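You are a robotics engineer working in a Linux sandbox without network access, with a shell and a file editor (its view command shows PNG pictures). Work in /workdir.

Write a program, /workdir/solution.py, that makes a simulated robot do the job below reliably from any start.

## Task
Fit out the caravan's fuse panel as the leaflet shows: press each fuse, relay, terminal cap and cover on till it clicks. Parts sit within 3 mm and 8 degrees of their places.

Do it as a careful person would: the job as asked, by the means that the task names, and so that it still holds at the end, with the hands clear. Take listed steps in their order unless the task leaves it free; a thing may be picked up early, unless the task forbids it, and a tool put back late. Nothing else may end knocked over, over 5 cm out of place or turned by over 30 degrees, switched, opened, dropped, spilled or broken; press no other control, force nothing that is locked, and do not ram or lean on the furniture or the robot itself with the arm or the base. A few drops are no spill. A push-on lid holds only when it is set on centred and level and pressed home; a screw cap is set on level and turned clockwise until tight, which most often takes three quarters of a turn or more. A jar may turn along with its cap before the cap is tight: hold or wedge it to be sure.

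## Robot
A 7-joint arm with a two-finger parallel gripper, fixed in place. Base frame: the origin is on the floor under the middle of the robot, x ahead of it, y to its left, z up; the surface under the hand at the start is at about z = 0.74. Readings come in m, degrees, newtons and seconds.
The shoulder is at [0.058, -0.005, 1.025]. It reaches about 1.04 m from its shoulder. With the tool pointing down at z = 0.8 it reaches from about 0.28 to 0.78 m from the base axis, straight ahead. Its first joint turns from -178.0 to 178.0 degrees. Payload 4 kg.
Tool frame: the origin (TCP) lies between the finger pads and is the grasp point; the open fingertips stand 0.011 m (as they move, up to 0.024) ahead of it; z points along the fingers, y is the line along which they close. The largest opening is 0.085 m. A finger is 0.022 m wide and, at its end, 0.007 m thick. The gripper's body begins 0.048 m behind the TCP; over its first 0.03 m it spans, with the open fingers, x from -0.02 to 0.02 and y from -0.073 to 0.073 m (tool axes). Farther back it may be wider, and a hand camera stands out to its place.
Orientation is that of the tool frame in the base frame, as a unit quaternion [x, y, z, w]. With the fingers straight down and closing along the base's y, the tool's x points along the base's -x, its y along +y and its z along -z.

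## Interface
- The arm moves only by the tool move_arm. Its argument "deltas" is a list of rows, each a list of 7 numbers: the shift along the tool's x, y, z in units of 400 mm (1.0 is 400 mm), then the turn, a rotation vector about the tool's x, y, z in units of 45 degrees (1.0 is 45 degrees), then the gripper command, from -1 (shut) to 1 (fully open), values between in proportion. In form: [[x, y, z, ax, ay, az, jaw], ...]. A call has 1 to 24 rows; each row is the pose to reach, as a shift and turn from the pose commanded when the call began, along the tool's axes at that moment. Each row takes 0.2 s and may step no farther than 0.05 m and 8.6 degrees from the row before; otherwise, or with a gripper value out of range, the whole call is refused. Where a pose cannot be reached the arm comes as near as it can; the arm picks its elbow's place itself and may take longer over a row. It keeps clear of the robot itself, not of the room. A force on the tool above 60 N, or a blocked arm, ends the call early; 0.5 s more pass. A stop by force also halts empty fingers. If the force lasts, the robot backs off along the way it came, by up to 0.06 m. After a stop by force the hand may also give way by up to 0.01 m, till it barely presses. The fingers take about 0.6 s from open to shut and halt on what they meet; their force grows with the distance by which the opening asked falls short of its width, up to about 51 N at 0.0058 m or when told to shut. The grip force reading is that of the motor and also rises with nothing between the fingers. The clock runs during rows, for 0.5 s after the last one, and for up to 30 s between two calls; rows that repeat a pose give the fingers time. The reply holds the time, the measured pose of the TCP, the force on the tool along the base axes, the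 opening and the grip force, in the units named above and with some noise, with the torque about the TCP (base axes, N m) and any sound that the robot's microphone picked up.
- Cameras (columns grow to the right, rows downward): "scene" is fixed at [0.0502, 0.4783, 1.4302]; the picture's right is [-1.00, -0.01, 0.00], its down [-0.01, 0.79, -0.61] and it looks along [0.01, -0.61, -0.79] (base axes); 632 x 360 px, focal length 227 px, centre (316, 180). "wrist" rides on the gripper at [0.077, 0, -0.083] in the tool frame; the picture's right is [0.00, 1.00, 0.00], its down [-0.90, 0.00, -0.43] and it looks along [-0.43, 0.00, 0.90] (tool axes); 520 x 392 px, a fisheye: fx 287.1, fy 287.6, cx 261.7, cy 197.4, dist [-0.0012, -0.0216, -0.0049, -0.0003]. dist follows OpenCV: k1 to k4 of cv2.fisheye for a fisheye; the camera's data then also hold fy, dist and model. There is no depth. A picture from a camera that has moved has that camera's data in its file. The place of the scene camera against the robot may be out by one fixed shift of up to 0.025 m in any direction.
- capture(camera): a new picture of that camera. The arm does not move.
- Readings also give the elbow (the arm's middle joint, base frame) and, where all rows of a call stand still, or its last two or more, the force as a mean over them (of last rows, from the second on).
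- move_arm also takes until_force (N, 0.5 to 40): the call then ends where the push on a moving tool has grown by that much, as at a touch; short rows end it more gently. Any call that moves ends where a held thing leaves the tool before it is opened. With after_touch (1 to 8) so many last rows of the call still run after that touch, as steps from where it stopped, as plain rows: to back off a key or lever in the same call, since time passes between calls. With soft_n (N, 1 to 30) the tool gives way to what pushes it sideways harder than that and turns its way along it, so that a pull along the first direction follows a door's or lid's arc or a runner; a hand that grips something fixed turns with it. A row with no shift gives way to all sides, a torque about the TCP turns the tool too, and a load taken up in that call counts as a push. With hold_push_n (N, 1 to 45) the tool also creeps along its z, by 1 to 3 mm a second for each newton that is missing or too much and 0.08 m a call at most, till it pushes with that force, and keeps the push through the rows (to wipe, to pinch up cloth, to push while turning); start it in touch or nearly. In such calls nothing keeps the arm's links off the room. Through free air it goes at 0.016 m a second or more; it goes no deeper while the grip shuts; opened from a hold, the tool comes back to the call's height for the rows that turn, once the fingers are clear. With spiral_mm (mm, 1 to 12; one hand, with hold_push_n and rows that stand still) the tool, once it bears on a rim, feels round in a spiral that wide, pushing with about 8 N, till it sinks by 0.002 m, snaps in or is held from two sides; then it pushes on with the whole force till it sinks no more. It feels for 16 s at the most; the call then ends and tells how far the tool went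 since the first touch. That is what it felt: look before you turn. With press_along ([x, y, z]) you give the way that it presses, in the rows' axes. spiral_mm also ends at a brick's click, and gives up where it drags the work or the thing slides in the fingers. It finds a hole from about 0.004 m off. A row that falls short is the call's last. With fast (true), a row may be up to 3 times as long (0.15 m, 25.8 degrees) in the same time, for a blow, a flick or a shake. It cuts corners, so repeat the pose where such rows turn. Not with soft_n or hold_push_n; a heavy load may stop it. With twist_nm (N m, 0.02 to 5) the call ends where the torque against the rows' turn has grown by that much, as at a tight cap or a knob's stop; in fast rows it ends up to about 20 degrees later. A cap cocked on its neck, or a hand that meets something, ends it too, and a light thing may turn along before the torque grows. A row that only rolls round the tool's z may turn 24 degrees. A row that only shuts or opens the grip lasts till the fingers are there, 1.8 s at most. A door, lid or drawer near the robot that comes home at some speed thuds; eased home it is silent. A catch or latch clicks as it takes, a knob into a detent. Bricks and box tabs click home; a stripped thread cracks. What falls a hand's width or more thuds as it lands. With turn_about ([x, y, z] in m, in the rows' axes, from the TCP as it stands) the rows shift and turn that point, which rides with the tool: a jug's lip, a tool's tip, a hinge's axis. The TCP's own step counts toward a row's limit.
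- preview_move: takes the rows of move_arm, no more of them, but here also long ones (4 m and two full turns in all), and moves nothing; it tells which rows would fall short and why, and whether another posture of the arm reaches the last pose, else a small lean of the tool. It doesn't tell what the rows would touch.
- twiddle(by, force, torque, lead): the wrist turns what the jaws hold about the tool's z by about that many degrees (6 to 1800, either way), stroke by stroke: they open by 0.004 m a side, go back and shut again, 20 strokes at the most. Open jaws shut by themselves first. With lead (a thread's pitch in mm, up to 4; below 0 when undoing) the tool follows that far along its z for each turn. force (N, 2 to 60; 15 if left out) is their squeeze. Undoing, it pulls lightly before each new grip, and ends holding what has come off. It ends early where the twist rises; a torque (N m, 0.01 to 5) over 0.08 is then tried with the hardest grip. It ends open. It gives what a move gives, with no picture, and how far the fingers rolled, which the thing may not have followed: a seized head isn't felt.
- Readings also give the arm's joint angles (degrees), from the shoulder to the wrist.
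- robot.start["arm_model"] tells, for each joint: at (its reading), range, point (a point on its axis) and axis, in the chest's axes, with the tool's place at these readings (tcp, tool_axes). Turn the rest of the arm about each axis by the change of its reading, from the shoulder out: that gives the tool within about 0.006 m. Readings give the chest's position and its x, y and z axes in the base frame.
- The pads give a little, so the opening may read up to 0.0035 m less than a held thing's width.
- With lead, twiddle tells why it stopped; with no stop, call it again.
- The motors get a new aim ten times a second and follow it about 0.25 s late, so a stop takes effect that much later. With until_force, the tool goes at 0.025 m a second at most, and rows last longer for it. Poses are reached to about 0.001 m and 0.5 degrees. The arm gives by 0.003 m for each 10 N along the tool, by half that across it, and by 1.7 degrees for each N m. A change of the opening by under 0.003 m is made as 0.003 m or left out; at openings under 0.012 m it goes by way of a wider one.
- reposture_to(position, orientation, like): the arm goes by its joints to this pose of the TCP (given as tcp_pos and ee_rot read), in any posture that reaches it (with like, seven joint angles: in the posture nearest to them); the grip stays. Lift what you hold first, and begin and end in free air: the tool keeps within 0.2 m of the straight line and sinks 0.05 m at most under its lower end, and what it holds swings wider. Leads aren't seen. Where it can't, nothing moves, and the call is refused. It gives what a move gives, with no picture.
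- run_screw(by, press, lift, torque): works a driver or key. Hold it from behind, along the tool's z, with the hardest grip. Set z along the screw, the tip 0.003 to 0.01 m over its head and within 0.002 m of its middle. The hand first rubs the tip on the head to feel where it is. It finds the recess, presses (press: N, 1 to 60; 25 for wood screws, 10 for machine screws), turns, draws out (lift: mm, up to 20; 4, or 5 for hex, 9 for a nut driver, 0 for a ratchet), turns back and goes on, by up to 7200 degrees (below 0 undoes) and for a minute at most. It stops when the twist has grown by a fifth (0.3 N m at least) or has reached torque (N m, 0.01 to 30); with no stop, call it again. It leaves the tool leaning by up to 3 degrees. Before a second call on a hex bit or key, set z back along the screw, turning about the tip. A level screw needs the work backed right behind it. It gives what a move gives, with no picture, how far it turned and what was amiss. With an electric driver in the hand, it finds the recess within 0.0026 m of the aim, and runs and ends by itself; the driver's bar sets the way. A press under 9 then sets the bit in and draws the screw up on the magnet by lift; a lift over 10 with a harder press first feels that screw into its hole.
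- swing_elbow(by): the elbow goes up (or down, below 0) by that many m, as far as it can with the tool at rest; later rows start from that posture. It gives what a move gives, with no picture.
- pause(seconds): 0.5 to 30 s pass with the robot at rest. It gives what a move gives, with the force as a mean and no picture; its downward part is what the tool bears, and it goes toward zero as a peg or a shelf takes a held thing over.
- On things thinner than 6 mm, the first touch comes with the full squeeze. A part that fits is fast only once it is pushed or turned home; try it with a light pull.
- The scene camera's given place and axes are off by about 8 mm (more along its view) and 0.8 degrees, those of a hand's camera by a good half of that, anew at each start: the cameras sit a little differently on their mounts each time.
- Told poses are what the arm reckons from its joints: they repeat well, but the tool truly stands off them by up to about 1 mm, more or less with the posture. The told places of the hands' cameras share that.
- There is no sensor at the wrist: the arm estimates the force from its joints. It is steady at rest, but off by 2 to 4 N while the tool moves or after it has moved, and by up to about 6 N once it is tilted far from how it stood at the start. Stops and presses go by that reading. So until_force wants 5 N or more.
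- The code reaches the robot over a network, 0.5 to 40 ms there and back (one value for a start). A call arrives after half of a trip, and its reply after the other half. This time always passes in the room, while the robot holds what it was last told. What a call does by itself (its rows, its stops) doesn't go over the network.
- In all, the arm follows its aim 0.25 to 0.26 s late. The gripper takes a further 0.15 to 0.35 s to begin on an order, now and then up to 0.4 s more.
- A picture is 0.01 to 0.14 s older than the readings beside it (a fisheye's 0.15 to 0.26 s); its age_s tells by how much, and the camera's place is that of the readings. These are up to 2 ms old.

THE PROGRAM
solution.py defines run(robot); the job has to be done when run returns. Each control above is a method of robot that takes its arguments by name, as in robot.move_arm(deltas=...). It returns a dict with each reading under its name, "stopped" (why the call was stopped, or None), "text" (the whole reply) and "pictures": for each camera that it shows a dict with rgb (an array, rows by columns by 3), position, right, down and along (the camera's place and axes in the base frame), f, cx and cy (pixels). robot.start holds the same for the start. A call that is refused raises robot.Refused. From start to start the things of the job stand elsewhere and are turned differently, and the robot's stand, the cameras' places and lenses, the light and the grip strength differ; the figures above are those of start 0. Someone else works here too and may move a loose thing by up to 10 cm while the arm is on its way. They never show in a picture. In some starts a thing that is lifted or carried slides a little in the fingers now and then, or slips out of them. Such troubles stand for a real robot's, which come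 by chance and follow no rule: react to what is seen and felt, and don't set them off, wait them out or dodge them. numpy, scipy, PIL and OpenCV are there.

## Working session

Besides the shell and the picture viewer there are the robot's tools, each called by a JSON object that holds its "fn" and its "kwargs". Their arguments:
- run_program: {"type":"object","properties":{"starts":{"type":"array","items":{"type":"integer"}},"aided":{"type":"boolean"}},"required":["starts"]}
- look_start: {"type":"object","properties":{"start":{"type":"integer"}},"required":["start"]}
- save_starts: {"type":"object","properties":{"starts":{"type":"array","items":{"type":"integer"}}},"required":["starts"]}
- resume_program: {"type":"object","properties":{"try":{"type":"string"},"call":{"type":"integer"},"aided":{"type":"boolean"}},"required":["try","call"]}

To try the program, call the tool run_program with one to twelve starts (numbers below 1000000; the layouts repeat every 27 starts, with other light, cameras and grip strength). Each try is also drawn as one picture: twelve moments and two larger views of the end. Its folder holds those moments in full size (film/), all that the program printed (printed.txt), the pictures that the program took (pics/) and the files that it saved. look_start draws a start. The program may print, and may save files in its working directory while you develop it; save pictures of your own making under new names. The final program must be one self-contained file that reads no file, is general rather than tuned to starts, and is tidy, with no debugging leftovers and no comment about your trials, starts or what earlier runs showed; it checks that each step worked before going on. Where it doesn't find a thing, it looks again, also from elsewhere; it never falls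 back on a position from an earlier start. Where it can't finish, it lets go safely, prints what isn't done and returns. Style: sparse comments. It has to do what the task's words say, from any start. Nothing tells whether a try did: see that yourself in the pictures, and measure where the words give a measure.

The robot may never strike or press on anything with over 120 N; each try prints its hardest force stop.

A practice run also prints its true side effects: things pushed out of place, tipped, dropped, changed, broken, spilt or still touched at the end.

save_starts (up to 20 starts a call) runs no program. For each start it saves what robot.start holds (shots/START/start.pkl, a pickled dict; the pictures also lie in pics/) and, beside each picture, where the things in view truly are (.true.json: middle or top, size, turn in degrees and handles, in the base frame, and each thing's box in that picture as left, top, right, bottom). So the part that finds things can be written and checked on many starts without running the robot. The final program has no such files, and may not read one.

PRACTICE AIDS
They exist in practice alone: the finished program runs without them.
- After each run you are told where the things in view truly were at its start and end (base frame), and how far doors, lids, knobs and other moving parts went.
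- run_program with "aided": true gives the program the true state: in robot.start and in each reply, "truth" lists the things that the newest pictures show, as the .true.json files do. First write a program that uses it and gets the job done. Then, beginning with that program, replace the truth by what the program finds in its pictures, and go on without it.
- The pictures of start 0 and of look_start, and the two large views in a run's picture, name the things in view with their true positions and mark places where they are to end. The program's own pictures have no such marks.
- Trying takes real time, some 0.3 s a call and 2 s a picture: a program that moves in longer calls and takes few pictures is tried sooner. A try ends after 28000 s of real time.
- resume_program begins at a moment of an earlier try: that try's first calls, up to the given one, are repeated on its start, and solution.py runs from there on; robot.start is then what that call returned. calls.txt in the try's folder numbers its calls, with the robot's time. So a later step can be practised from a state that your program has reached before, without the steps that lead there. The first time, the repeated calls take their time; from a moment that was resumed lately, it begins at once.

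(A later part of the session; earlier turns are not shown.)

```bash
cd /workdir && cat src/70_job*
```

```text
TABLE_HEIGHT = 0.74
HARDEST_PRESS = 50


def search_path(width, *first):
    """Small steps in the panel's axes: through some first points, then to and fro over a wider area."""
    sweeps = [(way * side * width, y) for y, way in ((1.3, 1), (-1.3, -1), (2.6, 1), (-2.6, -1)) for side in (1, -1)]
    turns = np.array([(0, 0), *first, *sweeps])
    steps = [np.linspace(a, b, round(np.linalg.norm(b - a) / 1.3) + 1)[1:] for a, b in zip(turns, turns[1:])]
    return np.concatenate([turns[:1], *steps]) @ np.eye(2, 3) * MM


BLADE_SEARCH = search_path(3.9, (2.6, 0), (-3.9, 0), (3.9, 0))
HOOD_SEARCH = search_path(5.2, (0, -1.3), (0, 1.3), (0, 0), (3.9, 0), (-5.2, 0), (7.8, 0), (-7.8, 0))


class Slip(Trouble):
    """The held part has left the fingers."""


class Job:
    def __init__(self, robot):
        self.robot, self.arm = robot, Arm(robot)
        self.mount, self.scene, self.planner = np.zeros(6), None, None
        self.grasp, self.lost_at, self.missed_at = None, None, None

    def look(self):
        time.sleep(0.3)  # the pictures lag behind the arm
        picture = self.robot.capture(camera='wrist')['pictures']['wrist']
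        view = View(picture, self.arm.pose, self.arm.opening, self.mount)
        if self.scene:
            self.scene.paint(view)
        self.shots = getattr(self, 'shots', 0) + 1; log('   picture', self.shots); pickle.dump((picture, self.arm.pose, self.arm.opening, self.mount, self.scene and (self.scene.panel, self.scene.gains, self.scene.edge, [(t.shape.name, t.paint, t.pose, t.fitted) for t in self.scene.things])), open(f'p{self.shots:03d}.pkl', 'wb'))  # DBG
        return view

    @staticmethod
    def overhead(radius, azimuth, z, lean):
        return frame(radius * bearing(azimuth) + z * UP, hand_axes(azimuth, lean, azimuth))

    def find_panel(self):
        first = View(self.robot.start['pictures']['wrist'], self.arm.pose, self.arm.opening, self.mount)
        panel = spot_panel(first, TABLE_HEIGHT)
        azimuth = 0.6 * heading(self.arm.pose[:3, 3]) if panel is None else heading(panel[:3, 3])
        for swing in (0, -25, 25, -50, 50):
            self.arm.reposture(self.overhead(0.48, azimuth + swing, TABLE_HEIGHT + 0.26, 15))
            view = self.look()
            panel = spot_panel(view, TABLE_HEIGHT)
            if panel is not None:
                return panel, view
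        raise Trouble('the panel was not found')

    def survey(self, panel):
        views = []
        for k, swing in enumerate((44, 22, 0, -22, -44)):
            for radius, height, lean in ((0.38, 0.22, 10), (0.64, 0.23, 28))[::-1 if k % 2 else 1]:
                pose = self.overhead(radius, heading(panel[:3, 3]) + swing, panel[2, 3] + height, lean)
                if self.scene:
                    self.travel(pose, FULL_OPENING)
                else:
                    self.arm.go(pose)
                views.append(self.look())
        return views

    def get_bearings(self):
        """Finds the panel, calibrates the camera on its labels and takes stock of the table."""
        panel, view = self.find_panel()
        views = [view]
        for twist, lean, distance in ((90, 25, 0.23), (0, -25, 0.21), (0, 10, 0.22), (180, 10, 0.22)):
            twist += heading(panel[:3, 0])
            R = hand_axes(twist, lean, twist)
            eye = apply(panel, PANEL_TOP * MM * UP) - distance * R @ turn(y=-14) @ UP
            self.arm.go(frame(eye - R @ CAMERA_PLACE, R))
            views.append(self.look())
        rough = [spot_panel(view, panel[2, 3], panel) for view in views]
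        panel = self.calibrate(views, [pose if pose is None else refine_panel(view, pose, (7, 4, 2, 1.5), (9, 9, 9, 0.5, 0.5, 1))
                                       for view, pose in zip(views, rough)], panel)
        views += self.survey(panel)
        panel = self.calibrate(views, [refine_panel(view, panel) for view in views], panel)
        log('panel', panel[:3, 3], heading(panel[:3, 0]))  # DBG
        self.scene = Scene(panel, views)
        self.scene.detect(views)
        self.planner = Planner(self.arm, self.scene)

    def calibrate(self, views, edges, panel):
        usable = [(view, found) for view, found in zip(views, edges) if found is not None]
        if len(usable) < 2:
            raise Trouble("the panel's labels could not be made out")
        self.mount, panel = calibrate(*zip(*usable), panel, self.mount)
        for view in views:
            view.remount(self.mount)
        return panel

    def check_hold(self):
        arm = self.arm
        if self.grasp and ('left the tool' in (arm.reply['stopped'] or '') or arm.reply['grip_force'] < 5
                           or arm.opening < self.grasp.least_width):
            self.lost_at = apply(arm.pose @ self.grasp.held, self.grasp.shape.middle)
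            self.grasp = None
            raise Slip('the part slipped out of the fingers')

    def travel(self, target, opening=None):
        load = self.grasp.load if self.grasp else None
        width = self.grasp.width if self.grasp else self.arm.asked_opening if opening is None else opening
        A, via, B = self.planner.route(target, width, load)
        step = 0.03 if self.grasp else 0.04
        legs = [(A, (), None)] * bool(A[2, 3] > self.arm.aim[2, 3] + MM) + [(B, via, opening)]
        for pose, points, jaws in legs + [(target, (), None)] * bool(B[2, 3] > target[2, 3]):
            for _ in range(2):
                arrived = self.arm.go(pose, step, points, jaws)
                self.check_hold()
                if arrived or np.linalg.norm(self.arm.pose[:3, 3] - pose[:3, 3]) > 0.02:
                    break
                points = ()
            if not arrived:
                self.regain_posture()
                raise Trouble('the arm did not get through')

    def regain_posture(self):
        """Takes the hand up and inward, and brings the arm into its usual posture there."""
        home = self.overhead(0.45, heading(self.arm.pose[:3, 3]), self.scene.table + 0.3, 10)
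        self.back_off(0.025)
        for place in (raised_to(self.arm.pose, home[2, 3])[:3, 3], home[:3, 3]):
            self.arm.go(frame(place, self.arm.pose[:3, :3]))
        self.arm.reposture(home)
        self.check_hold()

    def touch(self, pose, beyond=3 * MM):
        """Lowers the tool till it meets something. Returns how far above the pose it then stands."""
        self.arm.touch(shifted(pose, -beyond * UP))
        self.check_hold()
        return self.arm.pose[2, 3] - pose[2, 3]

    def rise(self, by):
        self.arm.go(self.arm.above(self.arm.aim, by), 0.015)
        self.check_hold()

    def let_go(self, opening, rise):
        if np.linalg.norm(self.arm.lag()) > 1.5 * MM:
            self.arm.move(self.arm.pose)
        self.grasp = None
        self.arm.grip(opening)
        self.rise(rise)

    def inspect(self, spot, radius=0.06, height=0.16):
        spot = np.array([*spot[:2], self.scene.table])
        views = []
        for pose in self.planner.viewpoints(spot, height):
            self.travel(pose, FULL_OPENING)
            self.arm.raise_elbow()
            views.append(self.look())
        self.scene.update(views, spot, radius)

    def look_for(self, seat, spot):
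        """The part for a seat that lies at a spot, or None. Where one is missing, a poor match will do for a few tries."""
        self.inspect(spot, 0.07)
        hunches = self.scene.hunches_for(seat)
        if self.scene.lacks(seat) and hunches and hunches[0].quality > 0 and len(self.planner.failed) < 6:
            self.scene.add(hunches[0])
        return self.scene.nearest(seat, spot, 0.04)

    def follow_hunches(self, seat):
        for hunch in self.scene.hunches_for(seat)[:3]:
            if self.scene.lacks(seat):
                self.look_for(seat, hunch.middle)

    def find(self, seat):
        """A part for this seat, seen from close by."""
        scene, surveys = self.scene, 0
        for _ in range(8):
            scene.cover_astray |= seat.shape is COVER and scene.lacks(seat)
            known = scene.nearest(seat, apply(scene.panel, seat.place))
            if self.lost_at is not None:
                spot, self.lost_at = self.lost_at, None
                part = self.look_for(seat, spot)
                if part:
                    return part
                if scene.lacks(seat):
                    self.inspect(spot, 0.17, 0.26)
                    self.follow_hunches(seat)
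            elif known and (surveys or not scene.lacks(seat)):
                self.lost_at = known.middle
            elif surveys < 2:
                surveys += 1
                scene.update(self.survey(scene.panel), scene.panel[:3, 3], 1.0)
                self.follow_hunches(seat)
                for thing in scene.loose(paint=seat.paint):
                    if len(scene.loose(thing.shape, thing.paint)) > scene.wanted(thing.shape, thing.paint):
                        self.inspect(thing.middle)  # from afar one shape may pass for another
        return None

    def hover(self, grasp):
        self.travel(shifted(grasp.tool, 0.012 * UP - 0.045 * grasp.tool[:3, 2]), grasp.opening)

    def pick(self, part, seat):
        """Takes the part. Returns the part's and the tool's pose on a stage, or None twice if it can go to its seat."""
        first = self.planner.plan(part, seat)
        if first is None:
            self.planner.failed.clear()
            raise Trouble('the fingers have no room beside it')
        self.hover(first[0])
        seen = self.scene.refit(part, [self.look()])
        log('   refit', seen.told(), 'moved', (seen.middle - part.middle) / MM)  # DBG
        moved = np.linalg.norm(seen.middle - part.middle)
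        if seen.quality < 0.4 or moved > 8 * MM:
            self.missed_at, before = part.middle, self.missed_at
            if before is None or np.linalg.norm(before - part.middle) > 2.5 * MM:  # else it was found there again
                raise Trouble('it does not lie where it was expected')
        elif moved > 2 * MM or part.shape is not COVER:
            part.pose = seen.pose
        grasp, stage, put = self.planner.plan(part, seat) or first
        log('  grasp', grasp.shape.name, 'direct' if stage is None else 'to stage', f'cost {grasp.cost:.1f} axis {grasp.axis} lean {angle_between(grasp.tool[:3, 2], -UP):.0f} roll {self.arm.roll(grasp.tool):.0f}', grasp.tool[:3, 3], grasp.opening, grasp.feel)  # DBG
        self.planner.failed.append(grasp.tool)
        if np.abs(grasp.tool - first[0].tool).max() > 0.1 or grasp.opening != first[0].opening:
            self.hover(grasp)
        lowest = Hand(grasp.opening).lowest(grasp.tool)
        self.arm.go(shifted(grasp.tool, (part.bottom + part.height - lowest + 0.006) * UP))
        height = self.touch(grasp.tool, 3 * MM * grasp.feel)
        log('   height at grasp', height / MM)  # DBG
        if height > 2.5 * MM:
            raise Trouble('a finger came down on something')
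        grasp.close_at(raised_to(self.arm.pose, grasp.tool[2, 3]) if grasp.feel else self.arm.pose)
        narrowest = grasp.width if grasp.shape is part.shape else np.ptp(part.shape.core, axis=0).min()
        width = self.arm.grip(0 if part.shape.blades else narrowest - 4.5 * MM)
        empty = self.arm.reply['grip_force'] < 8
        if empty or not grasp.least_width < width < (grasp.width + 2.5 * MM if stage is None else grasp.opening - MM):
            if empty:
                self.scene.things.remove(part)
            self.let_go(grasp.opening, 0.03)
            raise Trouble('the fingers did not close on it squarely')
        self.planner.failed.pop()
        self.scene.things.remove(part)
        self.grasp = grasp
        return stage, put

    def set_down(self, seat, stage, put):
        self.travel(shifted(put, 0.012 * UP))
        height = self.touch(put, 8 * MM)
        log('   set down at height', height / MM)  # DBG
        part = Thing(self.grasp.shape, seat.paint, stage)
        self.scene.things.append(part)
        self.lost_at = part.middle
        self.let_go(self.grasp.opening, 0.03)
        return part

    def put_back(self, seat):
        """Sets the held part down on the free table."""
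        shape = self.grasp.shape
        for up, ready in [(up, ready) for ready in (shape is seat.shape, False) for up in shape.ups]:
            upward = self.grasp.held[:3, :3] @ up
            if abs(upward[1]) < 0.2 and -29 < np.degrees(np.arctan2(upward[0], -upward[2])) < 69:
                found = self.planner.staging([self.grasp], shape, up, seat, ready=ready)
                if found:
                    return self.set_down(seat, *found[1:])
        raise Trouble('there is no place to set it down')

    def feel_for_socket(self, seat, home):
        """Slides the part over its socket under a light push, till blades are caught or a hood has sunk on."""
        for offset in (BLADE_SEARCH if seat.shape.blades else HOOD_SEARCH) @ self.scene.panel[:3, :3].T:
            wanted = raised_to(shifted(home, offset), self.arm.pose[2, 3])
            self.arm.bear(wanted, 1.8 * MM)
            self.check_hold()
            log('     slide', (offset @ self.scene.panel[:3, :3] / MM).round(1), ((self.arm.pose - home)[:3, 3] @ self.scene.panel[:3, :3] / MM).round(1))  # DBG
            caught = np.linalg.norm((self.arm.pose - wanted)[:2, 3]) > 2.3 * MM
            if caught if seat.shape.blades else self.arm.pose[2, 3] - home[2, 3] < (4.7 if caught else 2.3) * MM:
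                return shifted(home, (0.9 * self.arm.pose + 0.1 * wanted - home)[:3, 3] * [1, 1, 0])
        raise Trouble('its socket was not felt')

    def press(self, home, down_to):
        """Pushes straight down, a little harder each time, till it clicks or the tool is that near to `home`."""
        clicks, z = self.arm.clicks, self.arm.pose[2, 3] - 3 * MM
        for _ in range(22):
            z -= 2.5 * MM
            self.arm.bear(raised_to(home, self.arm.pose[2, 3]), self.arm.pose[2, 3] - z)
            self.check_hold()
            off = (self.arm.pose - home)[:3, 3]
            log('     press', (off @ self.scene.panel[:3, :3] / MM).round(1), self.arm.force)  # DBG
            if (self.arm.clicks > clicks or off[2] < down_to or np.linalg.norm(off[:2]) > 3 * MM
                    or self.arm.force[2] > HARDEST_PRESS or self.arm.reply['stopped']):
                break
        self.arm.move(raised_to(home, self.arm.pose[2, 3]), 0.008)
        return off[2]

    def insert(self, seat):
        """Pushes the held part into its socket and lets go."""
        home = self.planner.seated_tool(self.grasp, seat)
        if home is None:
            raise Trouble('the hand has no room at the seat')
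        self.travel(shifted(home, (seat.mouth + 0.012) * UP))
        self.look(); log('   held', self.grasp.held.round(5).tolist())  # DBG
        height = self.touch(home, 0)
        log('   touched', (height - seat.mouth) / MM, 'over the mouth', ((self.arm.pose - home)[:3, 3] @ self.scene.panel[:3, :3] / MM).round(1))  # DBG
        if height > seat.mouth + 4 * MM or (seat.shape.blades and height < 0.5 * MM):
            raise Trouble('it does not sit in the fingers as planned')
        home = self.feel_for_socket(seat, home)
        if self.press(home, 3 * MM if seat.shape is FUSE else -2 * MM) > seat.mouth - 2 * MM:
            raise Trouble('it did not go into its socket')
        self.let_go(self.grasp.width + 8 * MM, seat.shape.core[1, 2] + 0.012)

    def press_home(self, seat):
        """Presses on the part's top with shut fingers. Returns how far above its seat it then stands."""
        top = apply(self.scene.panel, seat.place + seat.shape.core[1, 2] * UP)
        home = frame(top + fingertip(0) * UP, hand_axes(heading(self.scene.panel[:3, 0])))
        self.travel(shifted(home, (seat.mouth + 0.008 if seat.shape is not CAP else 0.015) * UP), 0)
        height = self.touch(home)
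        log('   top felt', height / MM)  # DBG
        if -1.5 * MM < height < seat.mouth + 0.5 * MM:
            height = self.press(home, -2 * MM)
        self.rise(0.02)
        return height

    def fit(self, seat):
        part, misfits = None, 0
        self.planner.failed.clear()
        for _ in range(22):
            try:
                if self.grasp:
                    misfits += 1
                    if misfits % 2 or seat.shape.blades:
                        self.put_back(seat)
                    else:
                        self.grasp.turn_over()  # the pictures don't tell which side of a hood is open
                        part = self.put_back(seat)
                part = part or self.find(seat)
                if part is None:
                    return False
                self.lost_at = part.middle
                stage, put = self.pick(part, seat)
                if stage is not None:
                    staged = self.set_down(seat, stage, put)
                    part = staged if staged.shape is seat.shape and part.lies_square(self.scene.table) else None
                    continue
                clicks = self.arm.clicks
                self.insert(seat)
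                part = Thing(seat.shape, seat.paint, self.scene.panel @ frame(seat.place))
                self.scene.things.append(part)
                self.lost_at = part.middle
                height = self.press_home(seat) if self.arm.clicks == clicks else 0
                log('  END', seat.name, 'height', height / MM, 'clicks', self.arm.clicks - clicks)  # DBG
                if self.arm.clicks == clicks and abs(height) > 0.7 * MM:
                    raise Trouble('it did not click')
                part.fitted, self.lost_at = True, None
                return True
            except Trouble as trouble:
                print(f'{seat.name}: {trouble}')
                log('  TROUBLE', seat.name, trouble)  # DBG
                part = None
                self.back_off(0.025)
        return False

    def back_off(self, by):
        if np.linalg.norm(self.arm.lag()) > 1.5 * MM:
            self.arm.move(self.arm.pose)
        try:
            self.rise(by)
        except Slip:
            pass

    def leave(self, seat):
        """Ends with empty fingers, well above the work."""
        try:
            if self.grasp:
                self.put_back(seat)
        except Trouble:
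            if self.grasp:
                self.arm.touch(raised_to(self.arm.pose, self.scene.table))
                self.let_go(self.grasp.opening, 0.03)
        self.back_off(0.1)

    def run(self):
        """Returns the seats that are still empty."""
        self.get_bearings()
        for k, seat in enumerate(SEATS):
            log('SEAT', seat.name, self.arm.reply['time_s'])  # DBG
            if not self.fit(seat):
                self.leave(seat)
                return SEATS[k:]
        self.leave(SEATS[-1])
        return []


def run(robot):
    try:
        left = Job(robot).run()
        print('Not done: ' + '; '.join(seat.name for seat in left) if left else 'Every part has clicked home.')
    except Trouble as trouble:
        print(f'Not done: the panel is not fitted out, since {trouble}.')
```

```bash
cd /workdir && cat src/50_scene*
```

```text
SHAPES_BY_PAINT = {'white': (FUSE_HOLDER, RELAY_HOLDER), 'clear': (COVER,), 'red': (FUSE, CAP), 'orange': (FUSE,),
                   'yellow': (FUSE,), 'green': (FUSE,), 'blue': (FUSE,), 'purple': (RELAY,), 'black': (RELAY, CAP)}


class Seat:
    """Where a part belongs. `mouth` is how high above it the part first meets its socket."""

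    def __init__(self, shape, paint, x, y, z, mouth, name):
        self.shape, self.paint, self.mouth, self.name = shape, paint, mouth * MM, name
        self.place = np.array([x, y, z]) * MM


ROWS = list(zip(ROW_YS, ('back', 'front')))
SEATS = ([Seat(FUSE, paint, x, y, BLOCK_TOP, 6.5, f'{paint} fuse in place {k + 1} of the {row} row')
          for (y, row), paints in zip(ROWS, ROW_COLOURS) for k, (x, paint) in enumerate(zip(FUSE_XS, paints))]
         + [Seat(RELAY, paint, RELAY_X, y, SOCKET_TOP, 10, f'{paint} relay in socket {k + 1}')
            for k, (y, paint) in enumerate(zip(RELAY_YS, RELAY_COLOURS))]
         + [Seat(CAP, paint, POST_X, y, PANEL_TOP, POST_TOP - PANEL_TOP, f'{paint} terminal cap')
            for y, paint in zip(ROW_YS, CAP_COLOURS)]
         + [Seat(COVER, 'clear', FUSE_XS[2], y, PANEL_TOP, BLOCK_TOP - PANEL_TOP, f'cover of the {row} row')
            for y, row in ROWS])


class Thing:
    def __init__(self, shape, paint, pose, score=0.0, quality=1.0, detail=0.0):
        self.shape, self.paint, self.pose = shape, paint, pose
        self.score, self.quality, self.detail = score, quality, detail
        self.fitted = False

    def __str__(self):
        return f'{self.paint} {self.shape.name}'

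    def told(self): return f'{self} at {apply(self.pose, self.shape.bounds.mean(0)).round(4)} yaw {heading(-self.pose[:3, 2] if self.shape.blades else self.pose[:3, 0]):.1f} up {self.pose[2, :3].round(2)} q {self.quality:.2f} n {self.detail:.0f}'  # DBG
    @property
    def middle(self):
        return apply(self.pose, self.shape.middle)

    @property
    def bottom(self):
        return apply(self.pose, self.shape.points)[:, 2].min()

    @property
    def height(self):
        return np.ptp(apply(self.pose, self.shape.points)[:, 2])

    def lies_square(self, table):
        level = max(np.max(self.shape.ups @ (self.pose @ spin)[2, :3]) for spin in self.shape.spins)
        return level > 0.995 and abs(self.bottom - table) < 1.5 * MM

    def clouds(self, solid=None):
        return [apply(self.pose, cloud) for cloud in (solid or self.shape).clouds]

    def as_lump(self):
        """A round stand-in, which may be gripped from any side."""
        points = apply(self.pose, self.shape.points)
        (x, y), radius = cv2.minEnclosingCircle((points[:, :2] / MM).astype(np.float32))
        disc = np.r_[circle(0, 0, radius, 0, 12), circle(0, 0, radius, self.height / MM, 12)]
        return Thing(Shape('lump', [disc], spin=10), self.paint, frame([x * MM, y * MM, self.bottom]))


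class Scene:
    """What is known of the table: the panel, the leaflet, the holders and the parts."""

    def __init__(self, panel, views):
        self.panel, self.table = panel, panel[2, 3]
        self.things, self.hunches = [], []
        self.cover_astray = False
        points = grid(panel[:3, 3], 0.2, 0.005).reshape(-1, 3)
        points = points[box_distance(PANEL_BODY, apply(inverse(panel), points)) > 0.04]
        self.gains = TABLE_RGB / self.colour(views, points, 1.2)
        self.white = self.gains * self.colour(views, apply(panel, BARE_PANEL))
        for view in views:
            self.paint(view)
        self.edge = self.find_table_edge(views)
        self.find_leaflet(views)

    @staticmethod
    def colour(views, points, least_warmth=0.0):
        colours = np.concatenate([sample(view.rgb, view.project(points[view.shows(points)])) for view in views])
        return np.median(colours[colours[:, 0] > least_warmth * colours[:, 2]], axis=0)

    def paint(self, view):
        view.paints = paint_maps(view.rgb * self.gains)
        body, blocks = (view.covered([apply(self.panel, box_skin(b, 0.03)) for b in boxes], 0)
                        for boxes in ([PANEL_BODY], PANEL_BLOCKS))
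        brown = view.paints['table'] * cv2.erode(body.astype(np.uint8), np.ones((5, 5)))
        view.paints['table'] -= brown
        for paint in ('orange', 'yellow'):  # in shade these look like the table
            view.paints[paint] += 0.45 * brown
        if self.cover_astray:
            view.paints['clear'][body] = haze_map(view.rgb * self.gains, self.white, blocks)[body]

    def find_table_edge(self, views):
        points = grid(self.panel[:3, 3], 0.9, 0.01)
        shown = [view.shows(points) for view in views]
        wood = sum(seen * sample(view.paints['table'], view.project(points)) for view, seen in zip(views, shown))
        wood = cv2.morphologyEx((wood > 0.6 * sum(shown) + 0.1).astype(np.uint8), cv2.MORPH_OPEN, np.ones((5, 5)))
        labels = cv2.connectedComponents(wood)[1]
        return cv2.convexHull(points[labels == np.bincount(labels[wood > 0]).argmax()][:, :2].astype(np.float32))

    def inside(self, point):
        """How far a place lies inside the table's edge."""
        return cv2.pointPolygonTest(self.edge, (float(point[0]), float(point[1])), True)

    def over_panel(self, point, margin=0.0):
        return box_distance(PANEL_BODY, apply(inverse(self.panel), [*point[:2], self.table + MM])) < margin

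    def find_leaflet(self, views):
        starts = np.array([self.panel @ frame([x, y, 0], turn(z=yaw))
                           for x in (-0.25, 0, 0.25) for y in (0.28, 0.4) for yaw in (-15, 15)])
        room = apply(self.panel, box_skin(box((-500, 500), (150, 550), (0, 270)), 0.05))
        views = sorted(views, key=lambda view: -view.shows(room).sum())[:4]
        evidence = [Evidence(view, 'white', self.unknown(view, 'white'), room) for view in views]

        def score(poses):
            return sum(each.total(LEAFLET.body, poses) for each in evidence)

        poses, scores = climb(score, starts, LEAFLET.middle, np.array([50, 30, 0, 0, 0, 8]), 4, 20)
        poses, scores = climb(score, poses[[scores.argmax()]], LEAFLET.middle, np.array([15, 15, 0, 0, 0, 3]), 10, 40)
        if scores[0] > 0:
            self.things.append(Thing(LEAFLET, 'white', poses[0]))

    def unknown(self, view, paint, but=None, on_panel=False):
        """The pixels that say nothing about a thing of this paint, since something known may account for them."""
        haze = paint == 'clear' and self.cover_astray
        if haze:
            boxes = PANEL_POSTS + PANEL_TABS
        elif paint in ('white', 'clear', 'metal') or not on_panel:
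            boxes = PANEL_BOXES
        else:
            boxes = PANEL_POSTS + (walls(PANEL_BODY) + PANEL_TABS + PANEL_BLOCKS) * (paint == 'black')
        clouds = [box_skin(b, 0.03) for b in boxes] + [shape for shape, colour in PANEL_PRINT if colour == paint or haze]
        clouds = [apply(self.panel, cloud) for cloud in clouds]
        for thing in self.things:
            if thing is not but:
                grey = {thing.paint, paint} <= {'white', 'clear', 'metal', 'black'}
                if paint == 'black' and thing.shape in SHAPES_BY_PAINT['white']:
                    clouds += [apply(thing.pose, box_skin(b, 0.03)) for b in walls(thing.shape.core)]
                elif thing.paint == paint or thing.shape is LEAFLET or grey or haze:
                    clouds += thing.clouds()
                elif paint == 'metal' and thing.shape.blades:
                    clouds += thing.clouds(thing.shape.blades)
        return view.covered(clouds, 2)

    def supports(self, view, pixel, height):
        """The spots on the table, the panel or a holder on which a thing seen at this pixel could lie."""
        tops = [(self.panel, b) for b in [PANEL_BODY] + PANEL_BLOCKS]
        tops += [(thing.pose, thing.shape.core) for thing in self.things if thing.paint == 'white' and thing.shape is not LEAFLET]
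        spots = []
        for pose, b in [(None, np.zeros((2, 3)))] + tops:
            spot = view.on_level(pixel, self.table + b[1, 2] + height) - height * UP
            if pose is None:
                if self.inside(spot) > 0.02 and not self.over_panel(spot):
                    spots.append(spot)
            elif box_distance(b, apply(inverse(pose), spot)) < 0.002:
                spots.append(spot)
        return spots

    def witnesses(self, views, shape, place):
        """The few pictures that show a place best."""
        probes = place + 0.5 * shape.radius * np.array([bearing(a) for a in range(0, 360, 45)] + [np.zeros(3)])
        worth = [view.shows(probes).mean() * max(unit(view.eye - place)[2] - 0.4, 0) / np.sum((view.eye - place) ** 2)
                 for view in views]
        return [views[i] for i in np.argsort(worth)[::-1][:3] if worth[i] > 0.1 * max(worth)]

    def judge(self, shape, paint, views, place, but=None):
        """Two functions of poses: the pictures' score for a thing there, and the Thing that one pose amounts to."""
        around = place + block(*[span(0, (3.2 if shape.lid else 2.2) * shape.radius / MM + 12)] * 2, (-15, 25))
        body = [Evidence(view, paint, self.unknown(view, paint, but, self.over_panel(place)), around) for view in views]
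        blades = [Evidence(view, 'metal', self.unknown(view, 'metal', but), around) for view in views if shape.blades]

        def shown(poses, which):
            return sum(weight * each.total(solid, poses, which) for solid, weight in shape.showing(poses) for each in body)

        def score(poses):
            if shape.lid:
                return shown(poses, 'rest') + sum(each.total(shape.body, poses, 'hints') for each in body)
            return shown(poses, 'votes') + 0.7 * sum(each.total(shape.blades, poses) for each in blades)

        def verdict(pose):
            both = np.array([pose, pose @ frame(-0.4 * shape.middle, 1.4 * np.eye(3))])
            rim_votes, rim = (np.diff(sum(each.total(shape.body, both, which) for each in body))[0] for which in ('votes', 'area'))
            votes, area = (shown(pose[None], which)[0] for which in ('votes', 'area'))
            whole = min(shape.body.area(view, pose) for view in views)
            judged = area > (0.35 if votes > 0 else 0.1) * whole
            quality = votes / area - 2 * max(rim_votes, 0) / max(rim, 1) if judged else np.nan
            return Thing(shape, paint, pose, score(pose[None])[0], quality, area)

        return score, verdict

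    def fit(self, shape, paint, views, spot, but=None):
        """The pose of a thing that lies near a spot, from the pictures that show it."""
        views = self.witnesses(views, shape, spot)
        if not views:
            return None
        score, verdict = self.judge(shape, paint, views, spot, but)
        starts = np.array([shape.resting(up, yaw, spot) for up in shape.ups
                           for yaw in range(0, 180 if up[2] ** 2 == 1 else 360, 30)])
        if shape is COVER and self.cover_astray and self.over_panel(spot, 0.05):
            return verdict(self.rest_on_panel(score, starts))
        reach = 0.2 * shape.radius / MM + 1
        rough, scores = climb(score, starts, shape.middle, np.array([reach, reach, 0, 0, 0, 10]), 4, 20)
        usual = rough[:, 2, :3] @ shape.ups[0] > 0.9
        rough = rough[[*np.argsort(-scores + 1e9 * ~usual)[:3], *np.argsort(-scores + 1e9 * usual)[:2]]]
        poses, scores = climb(score, rough, shape.middle, np.array([reach / 3, reach / 3, 0, 0, 0, 4]), 9, 40)
        usual = poses[:, 2, :3] @ shape.ups[0] > 0.9
        thing = verdict(poses[np.argmax(scores + 0.05 * np.abs(scores) * usual)])
        if len(views) > 1 and thing.quality < 0.85 and paint != 'white':
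            tilt = min(12, 0.25 / shape.radius)
            poses, scores = climb(score, rough, shape.middle, np.array([2, 2, 3, tilt, tilt, tilt]), 14, 60)
            leaning = verdict(poses[scores.argmax()])
            if leaning.score > thing.score + 0.08 * thing.detail and -0.005 < leaning.bottom - spot[2] < 0.016:
                return leaning
        return thing

    def rest_on_panel(self, score, starts):
        """The best pose for a cover that lies on the panel or leans on it, let down on what is known to stand there."""
        def cells(points):
            return np.clip((points - self.panel[:3, 3])[..., :2] / 0.005 + 80, 0, 160).round().astype(int).T

        points = np.concatenate([apply(self.panel, PANEL_SKIN)] + [apply(thing.pose, thing.shape.skin)
                                                                   for thing in self.things if thing.shape is not LEAFLET])
        ground = np.full((161, 161), self.table)
        np.maximum.at(ground, tuple(cells(points)), points[:, 2])
        shell = COVER.skin[box_distance(box(span(0, 130), span(0, 26), (-1, 20)), COVER.skin) > 0][::2]
        shell = 0.9 * shell + 0.1 * COVER.middle

        def rested(poses):
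            skin = shell @ poses[:, :3, :3].transpose(0, 2, 1) + poses[:, None, :3, 3]
            poses[:, 2, 3] += (ground[tuple(cells(skin))].T - skin[..., 2]).max(1) + 1.3 * MM
            return poses

        def likelihood(poses):
            heights = rested(poses)[:, 2, :3] @ COVER.middle + poses[:, 2, 3] - self.table
            return score(poses) * np.exp(-heights / 0.25)

        poses, scores = climb(likelihood, starts, COVER.middle, np.array([20, 20, 0, 10, 10, 10]), 6, 30)
        poses, scores = climb(likelihood, poses[np.argsort(-scores)[:6]], COVER.middle, np.array([6, 6, 0, 8, 8, 4]), 16, 60)
        return poses[scores.argmax()]

    def refit(self, thing, views):
        """The thing as new pictures show it near its known place; its quality is NaN where they can't show it."""
        score, verdict = self.judge(thing.shape, thing.paint, views, np.array([*thing.middle[:2], thing.bottom]), thing)
        spread = np.array([1.5, 1.5, 0, 0, 0, min(4, 0.07 / thing.shape.radius)])
        seen = verdict(climb(score, thing.pose[None], thing.shape.middle, spread, 9, 40)[0][0])
        if np.isnan(seen.quality):
            seen.pose = thing.pose
        return seen

    def loose(self, shape=None, paint=None):
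        return [thing for thing in self.things if thing.paint != 'white' and not thing.fitted
                and shape in (None, thing.shape) and paint in (None, thing.paint)]

    def wanted(self, shape, paint):
        """How many parts of a kind are still to be fitted."""
        fitted = [thing for thing in self.things if thing.fitted]
        return np.subtract(*(sum((each.shape, each.paint) == (shape, paint) for each in some) for some in (SEATS, fitted)))

    def lacks(self, seat):
        return len(self.loose(seat.shape, seat.paint)) < self.wanted(seat.shape, seat.paint)

    def nearest(self, seat, spot, within=np.inf):
        """The loose part for a seat that lies nearest to a spot, or None."""
        parts = self.loose(seat.shape, seat.paint)
        distances = [np.linalg.norm((part.middle - spot)[:2]) for part in parts]
        return parts[np.argmin(distances)] if min(distances, default=within) < within else None

    def hunches_for(self, seat):
        """The poor matches for a seat in the last pictures, one for each place, the best first."""
        kept = []
        for hunch in sorted(self.hunches, key=lambda hunch: -hunch.quality):
            if ((hunch.shape, hunch.paint) == (seat.shape, seat.paint)
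                    and all(np.linalg.norm((hunch.middle - other.middle)[:2]) > 0.03 for other in kept)):
                kept.append(hunch)
        return kept

    def update(self, views, spot, radius):
        """Takes the things around a spot anew from the pictures."""
        for thing in list(self.things):
            if np.linalg.norm((thing.middle - spot)[:2]) < radius and not thing.fitted and thing.shape is not LEAFLET:
                if thing.paint == 'white':
                    gone = self.refit(thing, views).quality < 0.3
                elif thing.paint == 'clear':
                    gone = not np.isnan(self.refit(thing, views).quality)  # on end or on the panel it doesn't show
                else:
                    gone = any(view.shows(thing.middle) for view in views)
                if gone:
                    self.things.remove(thing)
        self.detect(views, spot, radius + 0.025)

    def add(self, new):
        self.things = [thing for thing in self.things if thing.fitted or thing.paint != new.paint
                       or np.linalg.norm(thing.middle - new.middle) > 0.5 * new.shape.radius] + [new]

    def blobs(self, views, paint, least):
        """Patches of a paint that nothing known accounts for, the largest first: each as a picture, pixel and place."""
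        found = []
        for view in views:
            mask = (view.paints[paint] * view.clear > 0.5) & ~self.unknown(view, paint, on_panel=True)
            mask = cv2.morphologyEx(mask.astype(np.uint8), cv2.MORPH_OPEN, np.ones((3, 3)))
            n, labels, stats, middles = cv2.connectedComponentsWithStats(mask)
            for k in range(1, n):
                place = view.on_level(middles[k], self.table + 0.01)
                distance = np.linalg.norm(place - view.eye)
                if least < stats[k, 4] * (distance / view.focal[0]) ** 2 < 60 * least and distance < 0.7:
                    pixels = np.argwhere(labels == k)[:, ::-1]
                    found.append((stats[k, 4], view, pixels[np.linalg.norm(pixels - middles[k], axis=1).argmin()], place))
        return [blob[1:] for blob in sorted(found, key=lambda blob: -blob[0])]

    def detect(self, views, around=np.zeros(3), radius=np.inf):
        """Adds the things that the pictures show and that aren't known yet. Poor matches are kept as hunches."""
        self.hunches = []
        for paint, shapes in SHAPES_BY_PAINT.items():
            shapes, tried = [shape for shape in shapes if paint == 'white' or self.wanted(shape, paint)], []
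            for _ in range(2 if shapes else 0):  # things of one paint that touch come apart in the second round
                least = 0.25 * min(np.prod(np.sort(np.ptp(shape.core, axis=0))[::2]) for shape in shapes)
                for view, pixel, place in self.blobs(views, paint, least):
                    if (np.linalg.norm((place - around)[:2]) > radius or sum(np.linalg.norm(place - old) < 0.01 for old in tried) > 1
                            or self.unknown(view, paint, on_panel=True)[pixel[1], pixel[0]]):
                        continue
                    tried.append(place)
                    spots = self.supports(view, pixel, 0.5 * np.ptp(shapes[0].core, axis=0).min())
                    found = [self.fit(shape, paint, views, spot) for shape in shapes for spot in spots]
                    found = [thing for thing in found if thing and thing.quality > -1 and thing.detail > 80]
                    good = [thing for thing in found if thing.quality > 0.45]
                    if good:
                        self.add(max(good, key=lambda thing: thing.score))
                        log('   seen', self.things[-1].told())  # DBG
                    else:
                        self.hunches += found
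                        if paint != 'white': log('    rejected', paint, [(t.middle.round(3).tolist(), round(t.quality, 2)) for t in found])  # DBG
```

```bash
cd /workdir && cat src/60_planning*
```

```text
TALL = 0.05
LEANS = (0, 12, -12, 24, -25, 36, 48, 57, 65)
# How far above a part's origin the fingers stay as it goes in. A fuse is too low to be seated in the grip.
FINGER_ROOM = {FUSE: -2.2 * MM, RELAY: 2.5 * MM, CAP: 7 * MM, COVER: 9 * MM}


def boxes_distance(boxes, points):
    d = np.abs(points[:, None] - boxes.mean(1)) - (boxes[:, 1] - boxes[:, 0]) / 2
    return (np.linalg.norm(np.maximum(d, 0), axis=-1) + np.minimum(d.max(-1), 0)).min(1)


class Hand:
    """The room that the hand takes, with the fingers anywhere between two openings, and with its load."""

    def __init__(self, opening, closing_to=None, load=None):
        fingers = finger_boxes(opening)
        if closing_to is not None:
            fingers = [extent(np.r_[a, b]) for a, b in zip(fingers, finger_boxes(closing_to))]
        self.boxes = np.array(fingers + HAND_BOXES + ([] if load is None else [extent(load)]))
        self.trunk = self.boxes[self.boxes[:, 1, 2] < -0.015]
        self.corners, self.trunk_corners = (np.concatenate([corners(b) for b in some]) for some in (self.boxes, self.trunk))
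        self.reach = extent(self.corners) + [[-0.025], [0.025]]

    def lowest(self, T):
        return apply(T, self.corners)[:, 2].min()


class Room:
    """What the hand must keep clear of, as points on the things' surfaces."""

    def __init__(self, scene, but=None, floor=0.0):
        self.table = scene.table
        things = [thing for thing in scene.things if thing is not but]
        clouds = [apply(scene.panel, PANEL_SKIN)] + [apply(thing.pose, thing.shape.skin) for thing in things]
        margins = np.repeat([0] + [0.007 * (thing.shape is LEAFLET) for thing in things], [len(cloud) for cloud in clouds])
        points = np.concatenate(clouds)
        above = points[:, 2] > max(floor, self.table) + 1.5 * MM
        self.points, self.margins = points[above], margins[above]

    def clearance(self, hand, T):
        local = apply(inverse(T), self.points)
        near = np.all((local > hand.reach[0]) & (local < hand.reach[1]), axis=1)
        over_table = apply(T, hand.trunk_corners)[:, 2].min() - self.table
        distances = boxes_distance(hand.boxes, local[near]) - self.margins[near]
        return distances.min(initial=min(3 * over_table - 5 * MM, 0.025))

    def distance(self, shape, pose):
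        return box_distance(shape.bounds, apply(inverse(pose), self.points)).min()


class Grasp:
    """A way to take a part: the tool's pose, and the part's pose in the tool once the fingers have squared it."""

    def __init__(self, shape, pose, axis, tool, feel, margin=5 * MM):
        self.shape, self.pose, self.axis, self.tool, self.feel = shape, pose, axis, tool, feel
        self.width = np.ptp(shape.bounds[:, axis])
        self.least_width = 3 * MM if shape.name == 'lump' else self.width - 2.5 * MM
        self.opening = self.width + 2 * margin
        self.close_at(tool)

    def close_at(self, tool):
        held, middle = inverse(tool) @ self.pose, self.shape.bounds.mean(0)
        across = held[:3, self.axis] * np.sign(held[1, self.axis])
        R = turn(*np.degrees(np.cross(across, [0, 1, 0]))) @ held[:3, :3]
        self.held = frame(apply(held, middle) * [1, 0, 1] - R @ middle, R)
        self.load = apply(self.held, self.shape.points)

    def turn_over(self):
        """Takes the held part to be the other way up."""
        self.held = self.held @ frame(2 * self.shape.middle, turn(x=180))


def hand_turns(part, up, for_seat):
    """Tool axes that close across a part and could then hold it with its axis `up` upward."""
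    for spin, axis in itertools.product(part.shape.spins, range(part.shape.round, 3)):
        pose = part.pose @ spin
        if np.ptp(part.shape.bounds[:, axis]) > 0.06 or abs(up[axis]) > 0.1:
            continue
        for across in (pose[:3, axis], -pose[:3, axis])[:1 if part.shape.round and axis == 1 else 2]:
            slope = round(np.degrees(np.arcsin(np.clip(across[2], -1, 1))))
            for rise, lean in itertools.product({slope} if for_seat else {slope, 0, 10, -10, 20, -20}, LEANS):
                if abs(rise) > 35 or abs(rise - slope) > 21:
                    continue
                R = turn(z=heading(across) + 90) @ turn(x=-rise) @ turn(y=-lean) @ DOWNWARD
                upward = R.T @ pose[:3, :3] @ up
                lean_after = np.degrees(np.arctan2(upward[0], -upward[2]))
                if -29 < lean_after < (29 if for_seat else 65.5):
                    cost = abs(rise - slope) / 8 + abs(rise) / 20 + (abs(lean) + abs(lean_after)) / 50 + 2.5 * (axis == 2)
                    yield R, pose, axis, cost


def grasp_options(part, up, for_seat, arm=None):
    """Grasps that would hold the part, whatever stands around: each as a cost and the arguments of a Grasp."""
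    shape, options = part.shape, []
    along, heights = np.arange(-18, 19, 1 if for_seat else 3), np.arange(0, 22 if shape.lid else 13, 3)
    along, heights = (a.ravel() * MM for a in np.meshgrid(along, heights))
    floor = FINGER_ROOM[shape] if for_seat else (shape.points @ up).min() - 3.5 * MM
    waist = part.height / 2 - 0.016 if part.height > TALL else 0
    for R, pose, axis, cost in hand_turns(part, up, for_seat):
        low, high = shape.bounds[:, axis]
        tip, reach = fingertip(high - low), (high - low) / 2 + 0.009
        ends = np.array([[x, y, tip] for x in (-PAD_HALF_WIDTH, PAD_HALF_WIDTH) for y in (-reach, reach)]) @ R.T
        middle = apply(pose, shape.bounds.mean(0))
        if arm and arm.ease(frame(middle - (tip + 0.004) * R[:, 2] - 0.015 * bearing(heading(middle)), R)) < -8:
            continue
        places = middle - tip * R[:, 2] + along[:, None] * unit(np.cross(UP, R[:, 1]))
        places[:, 2] = part.bottom + waist + heights - ends[:, 2].min()
        places += R[:, 1] * [1, 1, 0] * ((middle - places) @ R[:, 1])[:, None]
        hold, offside = 1.0, 0.0
        for end in (low, high):
            face = (apply(pose, shape.skin[np.abs(shape.skin[:, axis] - end) < 0.6 * shape.pitch]) - places[:, None]) @ R
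            inside = (np.abs(face[..., 0]) < PAD_HALF_WIDTH) & (face[..., 2] < tip) & (face[..., 2] > tip - 0.036)
            hold = np.minimum(hold, inside.sum(1) / min(face.shape[1], 280 * MM ** 2 / shape.pitch ** 2))
            offside += np.abs(face[..., 0].mean(1)) / 2
        level_after = ((places[:, None] + ends - pose[:3, 3]) @ pose[:3, :3] @ up).min(1)
        good = (hold > (0.3 if for_seat else 0.45)) & (level_after >= floor)
        costs = cost + 6 * (1 - hold) + offside / (8 * MM) + np.abs(heights - 3 * MM) / (30 * MM)
        options += [(costs[i], (shape, pose, axis, frame(places[i], R), waist + heights[i] == 0)) for i in np.nonzero(good)[0]]
    return sorted(options, key=lambda option: option[0])


class Planner:
    def __init__(self, arm, scene):
        self.arm, self.scene = arm, scene
        self.failed = []

    def repeats(self, tool):
        """How often much the same grasp has failed."""
        return sum(np.linalg.norm(T[:3, 3] - tool[:3, 3]) < 0.012 and np.sum(T[:3, :3] * tool[:3, :3]) > 2.9
                   for T in self.failed)

    def grasps(self, part, up, but, for_seat=False):
        """The grasps that the arm can make on a part where it lies, the best first."""
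        room, options, hands = Room(self.scene, but, part.bottom), grasp_options(part, up, for_seat, self.arm), {}
        queue = sorted((cost + extra, k, margin, False) for k, (cost, _) in enumerate(options)
                       for margin, extra in ((5 * MM, 0), (2.5 * MM, 1.2)))
        while queue:
            cost, k, margin, checked = heapq.heappop(queue)
            grasp = Grasp(*options[k][1], margin)
            if checked:
                grasp.cost = cost  # DBG
                yield grasp
                continue
            ease = min(self.arm.ease(grasp.tool), self.arm.ease(shifted(grasp.tool, 0.05 * UP)))
            repeats = self.repeats(grasp.tool)
            if ease < 0 or repeats > 1 or (for_seat and not self.handy(grasp.tool)):
                continue
            if grasp.opening not in hands:
                hands[grasp.opening] = Hand(grasp.opening, grasp.width)
            hand = hands[grasp.opening]
            clearance = room.clearance(hand, grasp.tool)
            if clearance > 0.8 * MM and boxes_distance(hand.trunk, apply(grasp.held, part.shape.skin)).min() > 3 * MM:
                cost += 0.7 * max(6 - clearance / MM, 0) + max(15 - ease, 0) / 10 + 2 * repeats
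                heapq.heappush(queue, (cost + abs(self.arm.roll(grasp.tool) + 60) / 200, k, margin, True))

    def handy(self, tool):
        """Whether a part taken so can be turned upright without a wide swing of the arm."""
        distance = np.linalg.norm((tool[:3, 3] - self.arm.shoulder)[:2])
        return angle_between(tool[:3, 2], -UP) < 40 or (68 < abs(self.arm.roll(tool)) < 130 and 0.27 < distance < 0.58)

    def seated_tool(self, grasp, seat):
        """The tool's pose with the held part on its seat, or None if the hand has no room there."""
        room, hand, found = Room(self.scene), Hand(grasp.width + 8 * MM), []
        for spin in seat.shape.spins:
            tool = self.scene.panel @ frame(seat.place) @ spin @ inverse(grasp.held)
            ease = self.arm.ease(tool)
            clearance = room.clearance(hand, shifted(tool, 6 * MM * UP)) if ease > 0 else 0
            if clearance > 1.5 * MM:
                twist = wrap(swing_and_twist(tool[:3, :3])[1] - heading(self.scene.panel[:3, 0]))
                found.append((max(3 - clearance / MM, 0) + max(10 - ease, 0) / 10 + abs(twist) / 180, tool))
        return min(found, key=lambda each: each[0])[1] if found else None

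    def direct_grasp(self, part, seat):
        """A grasp with which the part goes straight to its seat, or None."""
        if not part.lies_square(self.scene.table) or part.height > TALL:
            return None
        for grasp in itertools.islice(self.grasps(part, UP, part, True), 8):
            if self.seated_tool(grasp, seat) is not None:
                return grasp

    def placings(self, model, tool, hand, seat, but):
        """Shifts and turns that bring a model part to a free place, where the hand has room in the given pose."""
        room, base = Room(self.scene, but), self.arm.shoulder * [1, 1, 0]
        goal = apply(self.scene.panel, seat.place)
        spots = [(base + r * bearing(azimuth), azimuth) for r in np.arange(0.31, 0.55, 0.025)
                 for azimuth in heading(goal - base) + np.arange(-70, 71, 5)]
        places = [(np.linalg.norm((spot - goal)[:2]) + 0.01 * k, spot, azimuth + roll) for spot, azimuth in spots
                  for k, roll in enumerate((-90, -103, -78, -116, 0)) if self.scene.inside(spot) > 0.08]
        places += [(cost + 0.1, spot, twist + 180) for cost, spot, twist in places]
        for _, spot, twist in sorted(places, key=lambda place: place[0]):
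            placing = frame(spot, turn(z=twist - swing_and_twist(tool[:3, :3])[1]))
            if (room.distance(model.shape, placing @ model.pose) > 0.03 and self.handy(placing @ tool)
                    and self.arm.ease(placing @ tool) > 8 and room.clearance(hand, placing @ tool) > 9 * MM
                    and all(np.linalg.norm((T - placing @ tool)[:2, 3]) > 0.04 for T in self.failed)):
                yield placing

    def next_grasp(self, model, seat):
        """The grasp that is to follow on a stage: one for the seat, or else one that turns the part the usual way up."""
        for _, arguments in grasp_options(model, UP, True)[:40] if model.height < TALL else ():
            if self.seated_tool(Grasp(*arguments), seat) is not None:
                return Grasp(*arguments)
        turning = [Grasp(*arguments) for _, arguments in grasp_options(model, model.shape.ups[0], False)[:40]]
        return min(turning, key=lambda grasp: grasp.tool[2, 2], default=None)

    def staging(self, grasps, shape, up, seat, but=None, ready=True):
        """The first of the grasps that can set the part down with its axis `up` upward, with the part's and the
        tool's pose there. If `ready`, the part can then be taken in the way that its seat needs."""
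        model = Thing(shape, seat.paint, shape.resting(up, 0, self.scene.table * UP))
        room = Room(self.scene, but)
        if ready:
            second = self.next_grasp(model, seat)
            if second is None:
                return None
            placings = self.placings(model, second.tool, Hand(second.opening, second.width), seat, but)
        for grasp in grasps:
            hand, tool = Hand(grasp.opening, grasp.width), model.pose @ inverse(grasp.held)
            short = self.scene.table - hand.lowest(tool)
            if short > 4 * MM:
                continue
            tool = shifted(tool, max(short, 0) * UP)
            placings, again = itertools.tee(placings if ready else self.placings(model, tool, hand, seat, but))
            for placing in itertools.islice(again, 100):
                if self.arm.ease(placing @ tool) > 5 and room.clearance(hand, placing @ tool) > 6 * MM:
                    return grasp, placing @ model.pose, placing @ tool
        return None

    def plan(self, part, seat):
        """A grasp, with the part's and the tool's pose on a stage if it has to be taken anew; None if there is none."""
        grasp = self.direct_grasp(part, seat)
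        if grasp:
            return grasp, None, None
        ways = [(part, up, ready) for up in part.shape.ups for ready in (True, False)] + [(part.as_lump(), UP, False)]
        for model, up, ready in ways:
            found = self.staging(itertools.islice(self.grasps(model, up, part), 12), model.shape, up, seat, part, ready)
            if found:
                return found
        return None

    def viewpoints(self, spot, least_height):
        """Two poses from which the camera looks down on a spot."""
        room, hand, azimuth = Room(self.scene), Hand(FULL_OPENING), heading(spot - self.arm.shoulder)
        for height, roll, lean in itertools.product(least_height + np.arange(5) * 0.03, (0, -80, 80), (20, 10, 0, -12, 32, 45)):
            R = hand_axes(azimuth + roll, lean, azimuth)
            eye = spot - height * unit(R @ CAMERA_AXIS - 2 * UP)
            poses = [frame(eye + side * bearing(azimuth + 90) - R @ CAMERA_PLACE, R) for side in (-0.035, 0.035)]
            if all(self.arm.ease(T) > 3 and room.clearance(hand, T) > 0.015 and hand.lowest(T) > self.scene.table + 0.035
                   for T in poses):
                return sorted(poses, key=lambda T: np.linalg.norm(T[:3, 3] - self.arm.pose[:3, 3]))
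        raise Trouble('a place cannot be looked at from close by')

    def route(self, target, opening, load=None):
        """A way to a pose over whatever stands between: the raised start, the points passed, the raised target.
        A load is carried low and round the panel."""
        start, room, hand = self.arm.aim, Room(self.scene), Hand(opening, self.arm.opening, load)
        ring = apply(self.scene.panel, rectangle(0, 0, 380, 250, 0))
        inward = [T[:3, 3] - 0.08 * bearing(heading(T[:3, 3] - self.arm.shoulder)) for T in (start, target)]
        detours = ([[]] + [[point] for point in (*ring, *inward)]
                   + [[ring[k], ring[(k + way) % 4]] for k in range(4) for way in (1, -1)])
        options = []
        for via in detours:
            line = np.array([start[:3, 3], *via, target[:3, 3]]) * [1, 1, 0]
            middles = np.linspace(line[:-1], line[1:], 40)
            over = box_distance(PANEL_BODY, apply(inverse(self.scene.panel), middles) * [1, 1, 0]) < 0.025
            length = np.linalg.norm(np.diff(line, axis=0), axis=1) @ (1 + 3 * (load is not None) * over.mean(0))
            options += [(length + 2 * lift, via, lift) for lift in (0.03, 0.045, 0.062, 0.08, 0.11, 0.16, 0.22)]
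        for margin, least_ease in ((0.011, -3), (0.004, min(-15, self.arm.ease(start) - 1))):
            for _, via, lift in sorted(options, key=lambda option: option[0]):
                rises = [max(self.scene.table + lift - hand.lowest(T), 0) for T in (start, target)]
                levels = np.linspace(start[2, 3] + rises[0], target[2, 3] + rises[1], len(via) + 2)[1:-1]
                via = [[*point[:2], z] for point, z in zip(via, levels)]
                A, B = self.arm.above(start, rises[0]), self.arm.above(target, rises[1])
                if all(self.arm.ease(T) > least_ease and room.clearance(hand, T) > margin
                       and hand.lowest(T) > self.scene.table + margin for T in [A] + self.arm.between(A, B, 0.02, via)):
                    return A, via, B
        raise Trouble('there is no free way')
```

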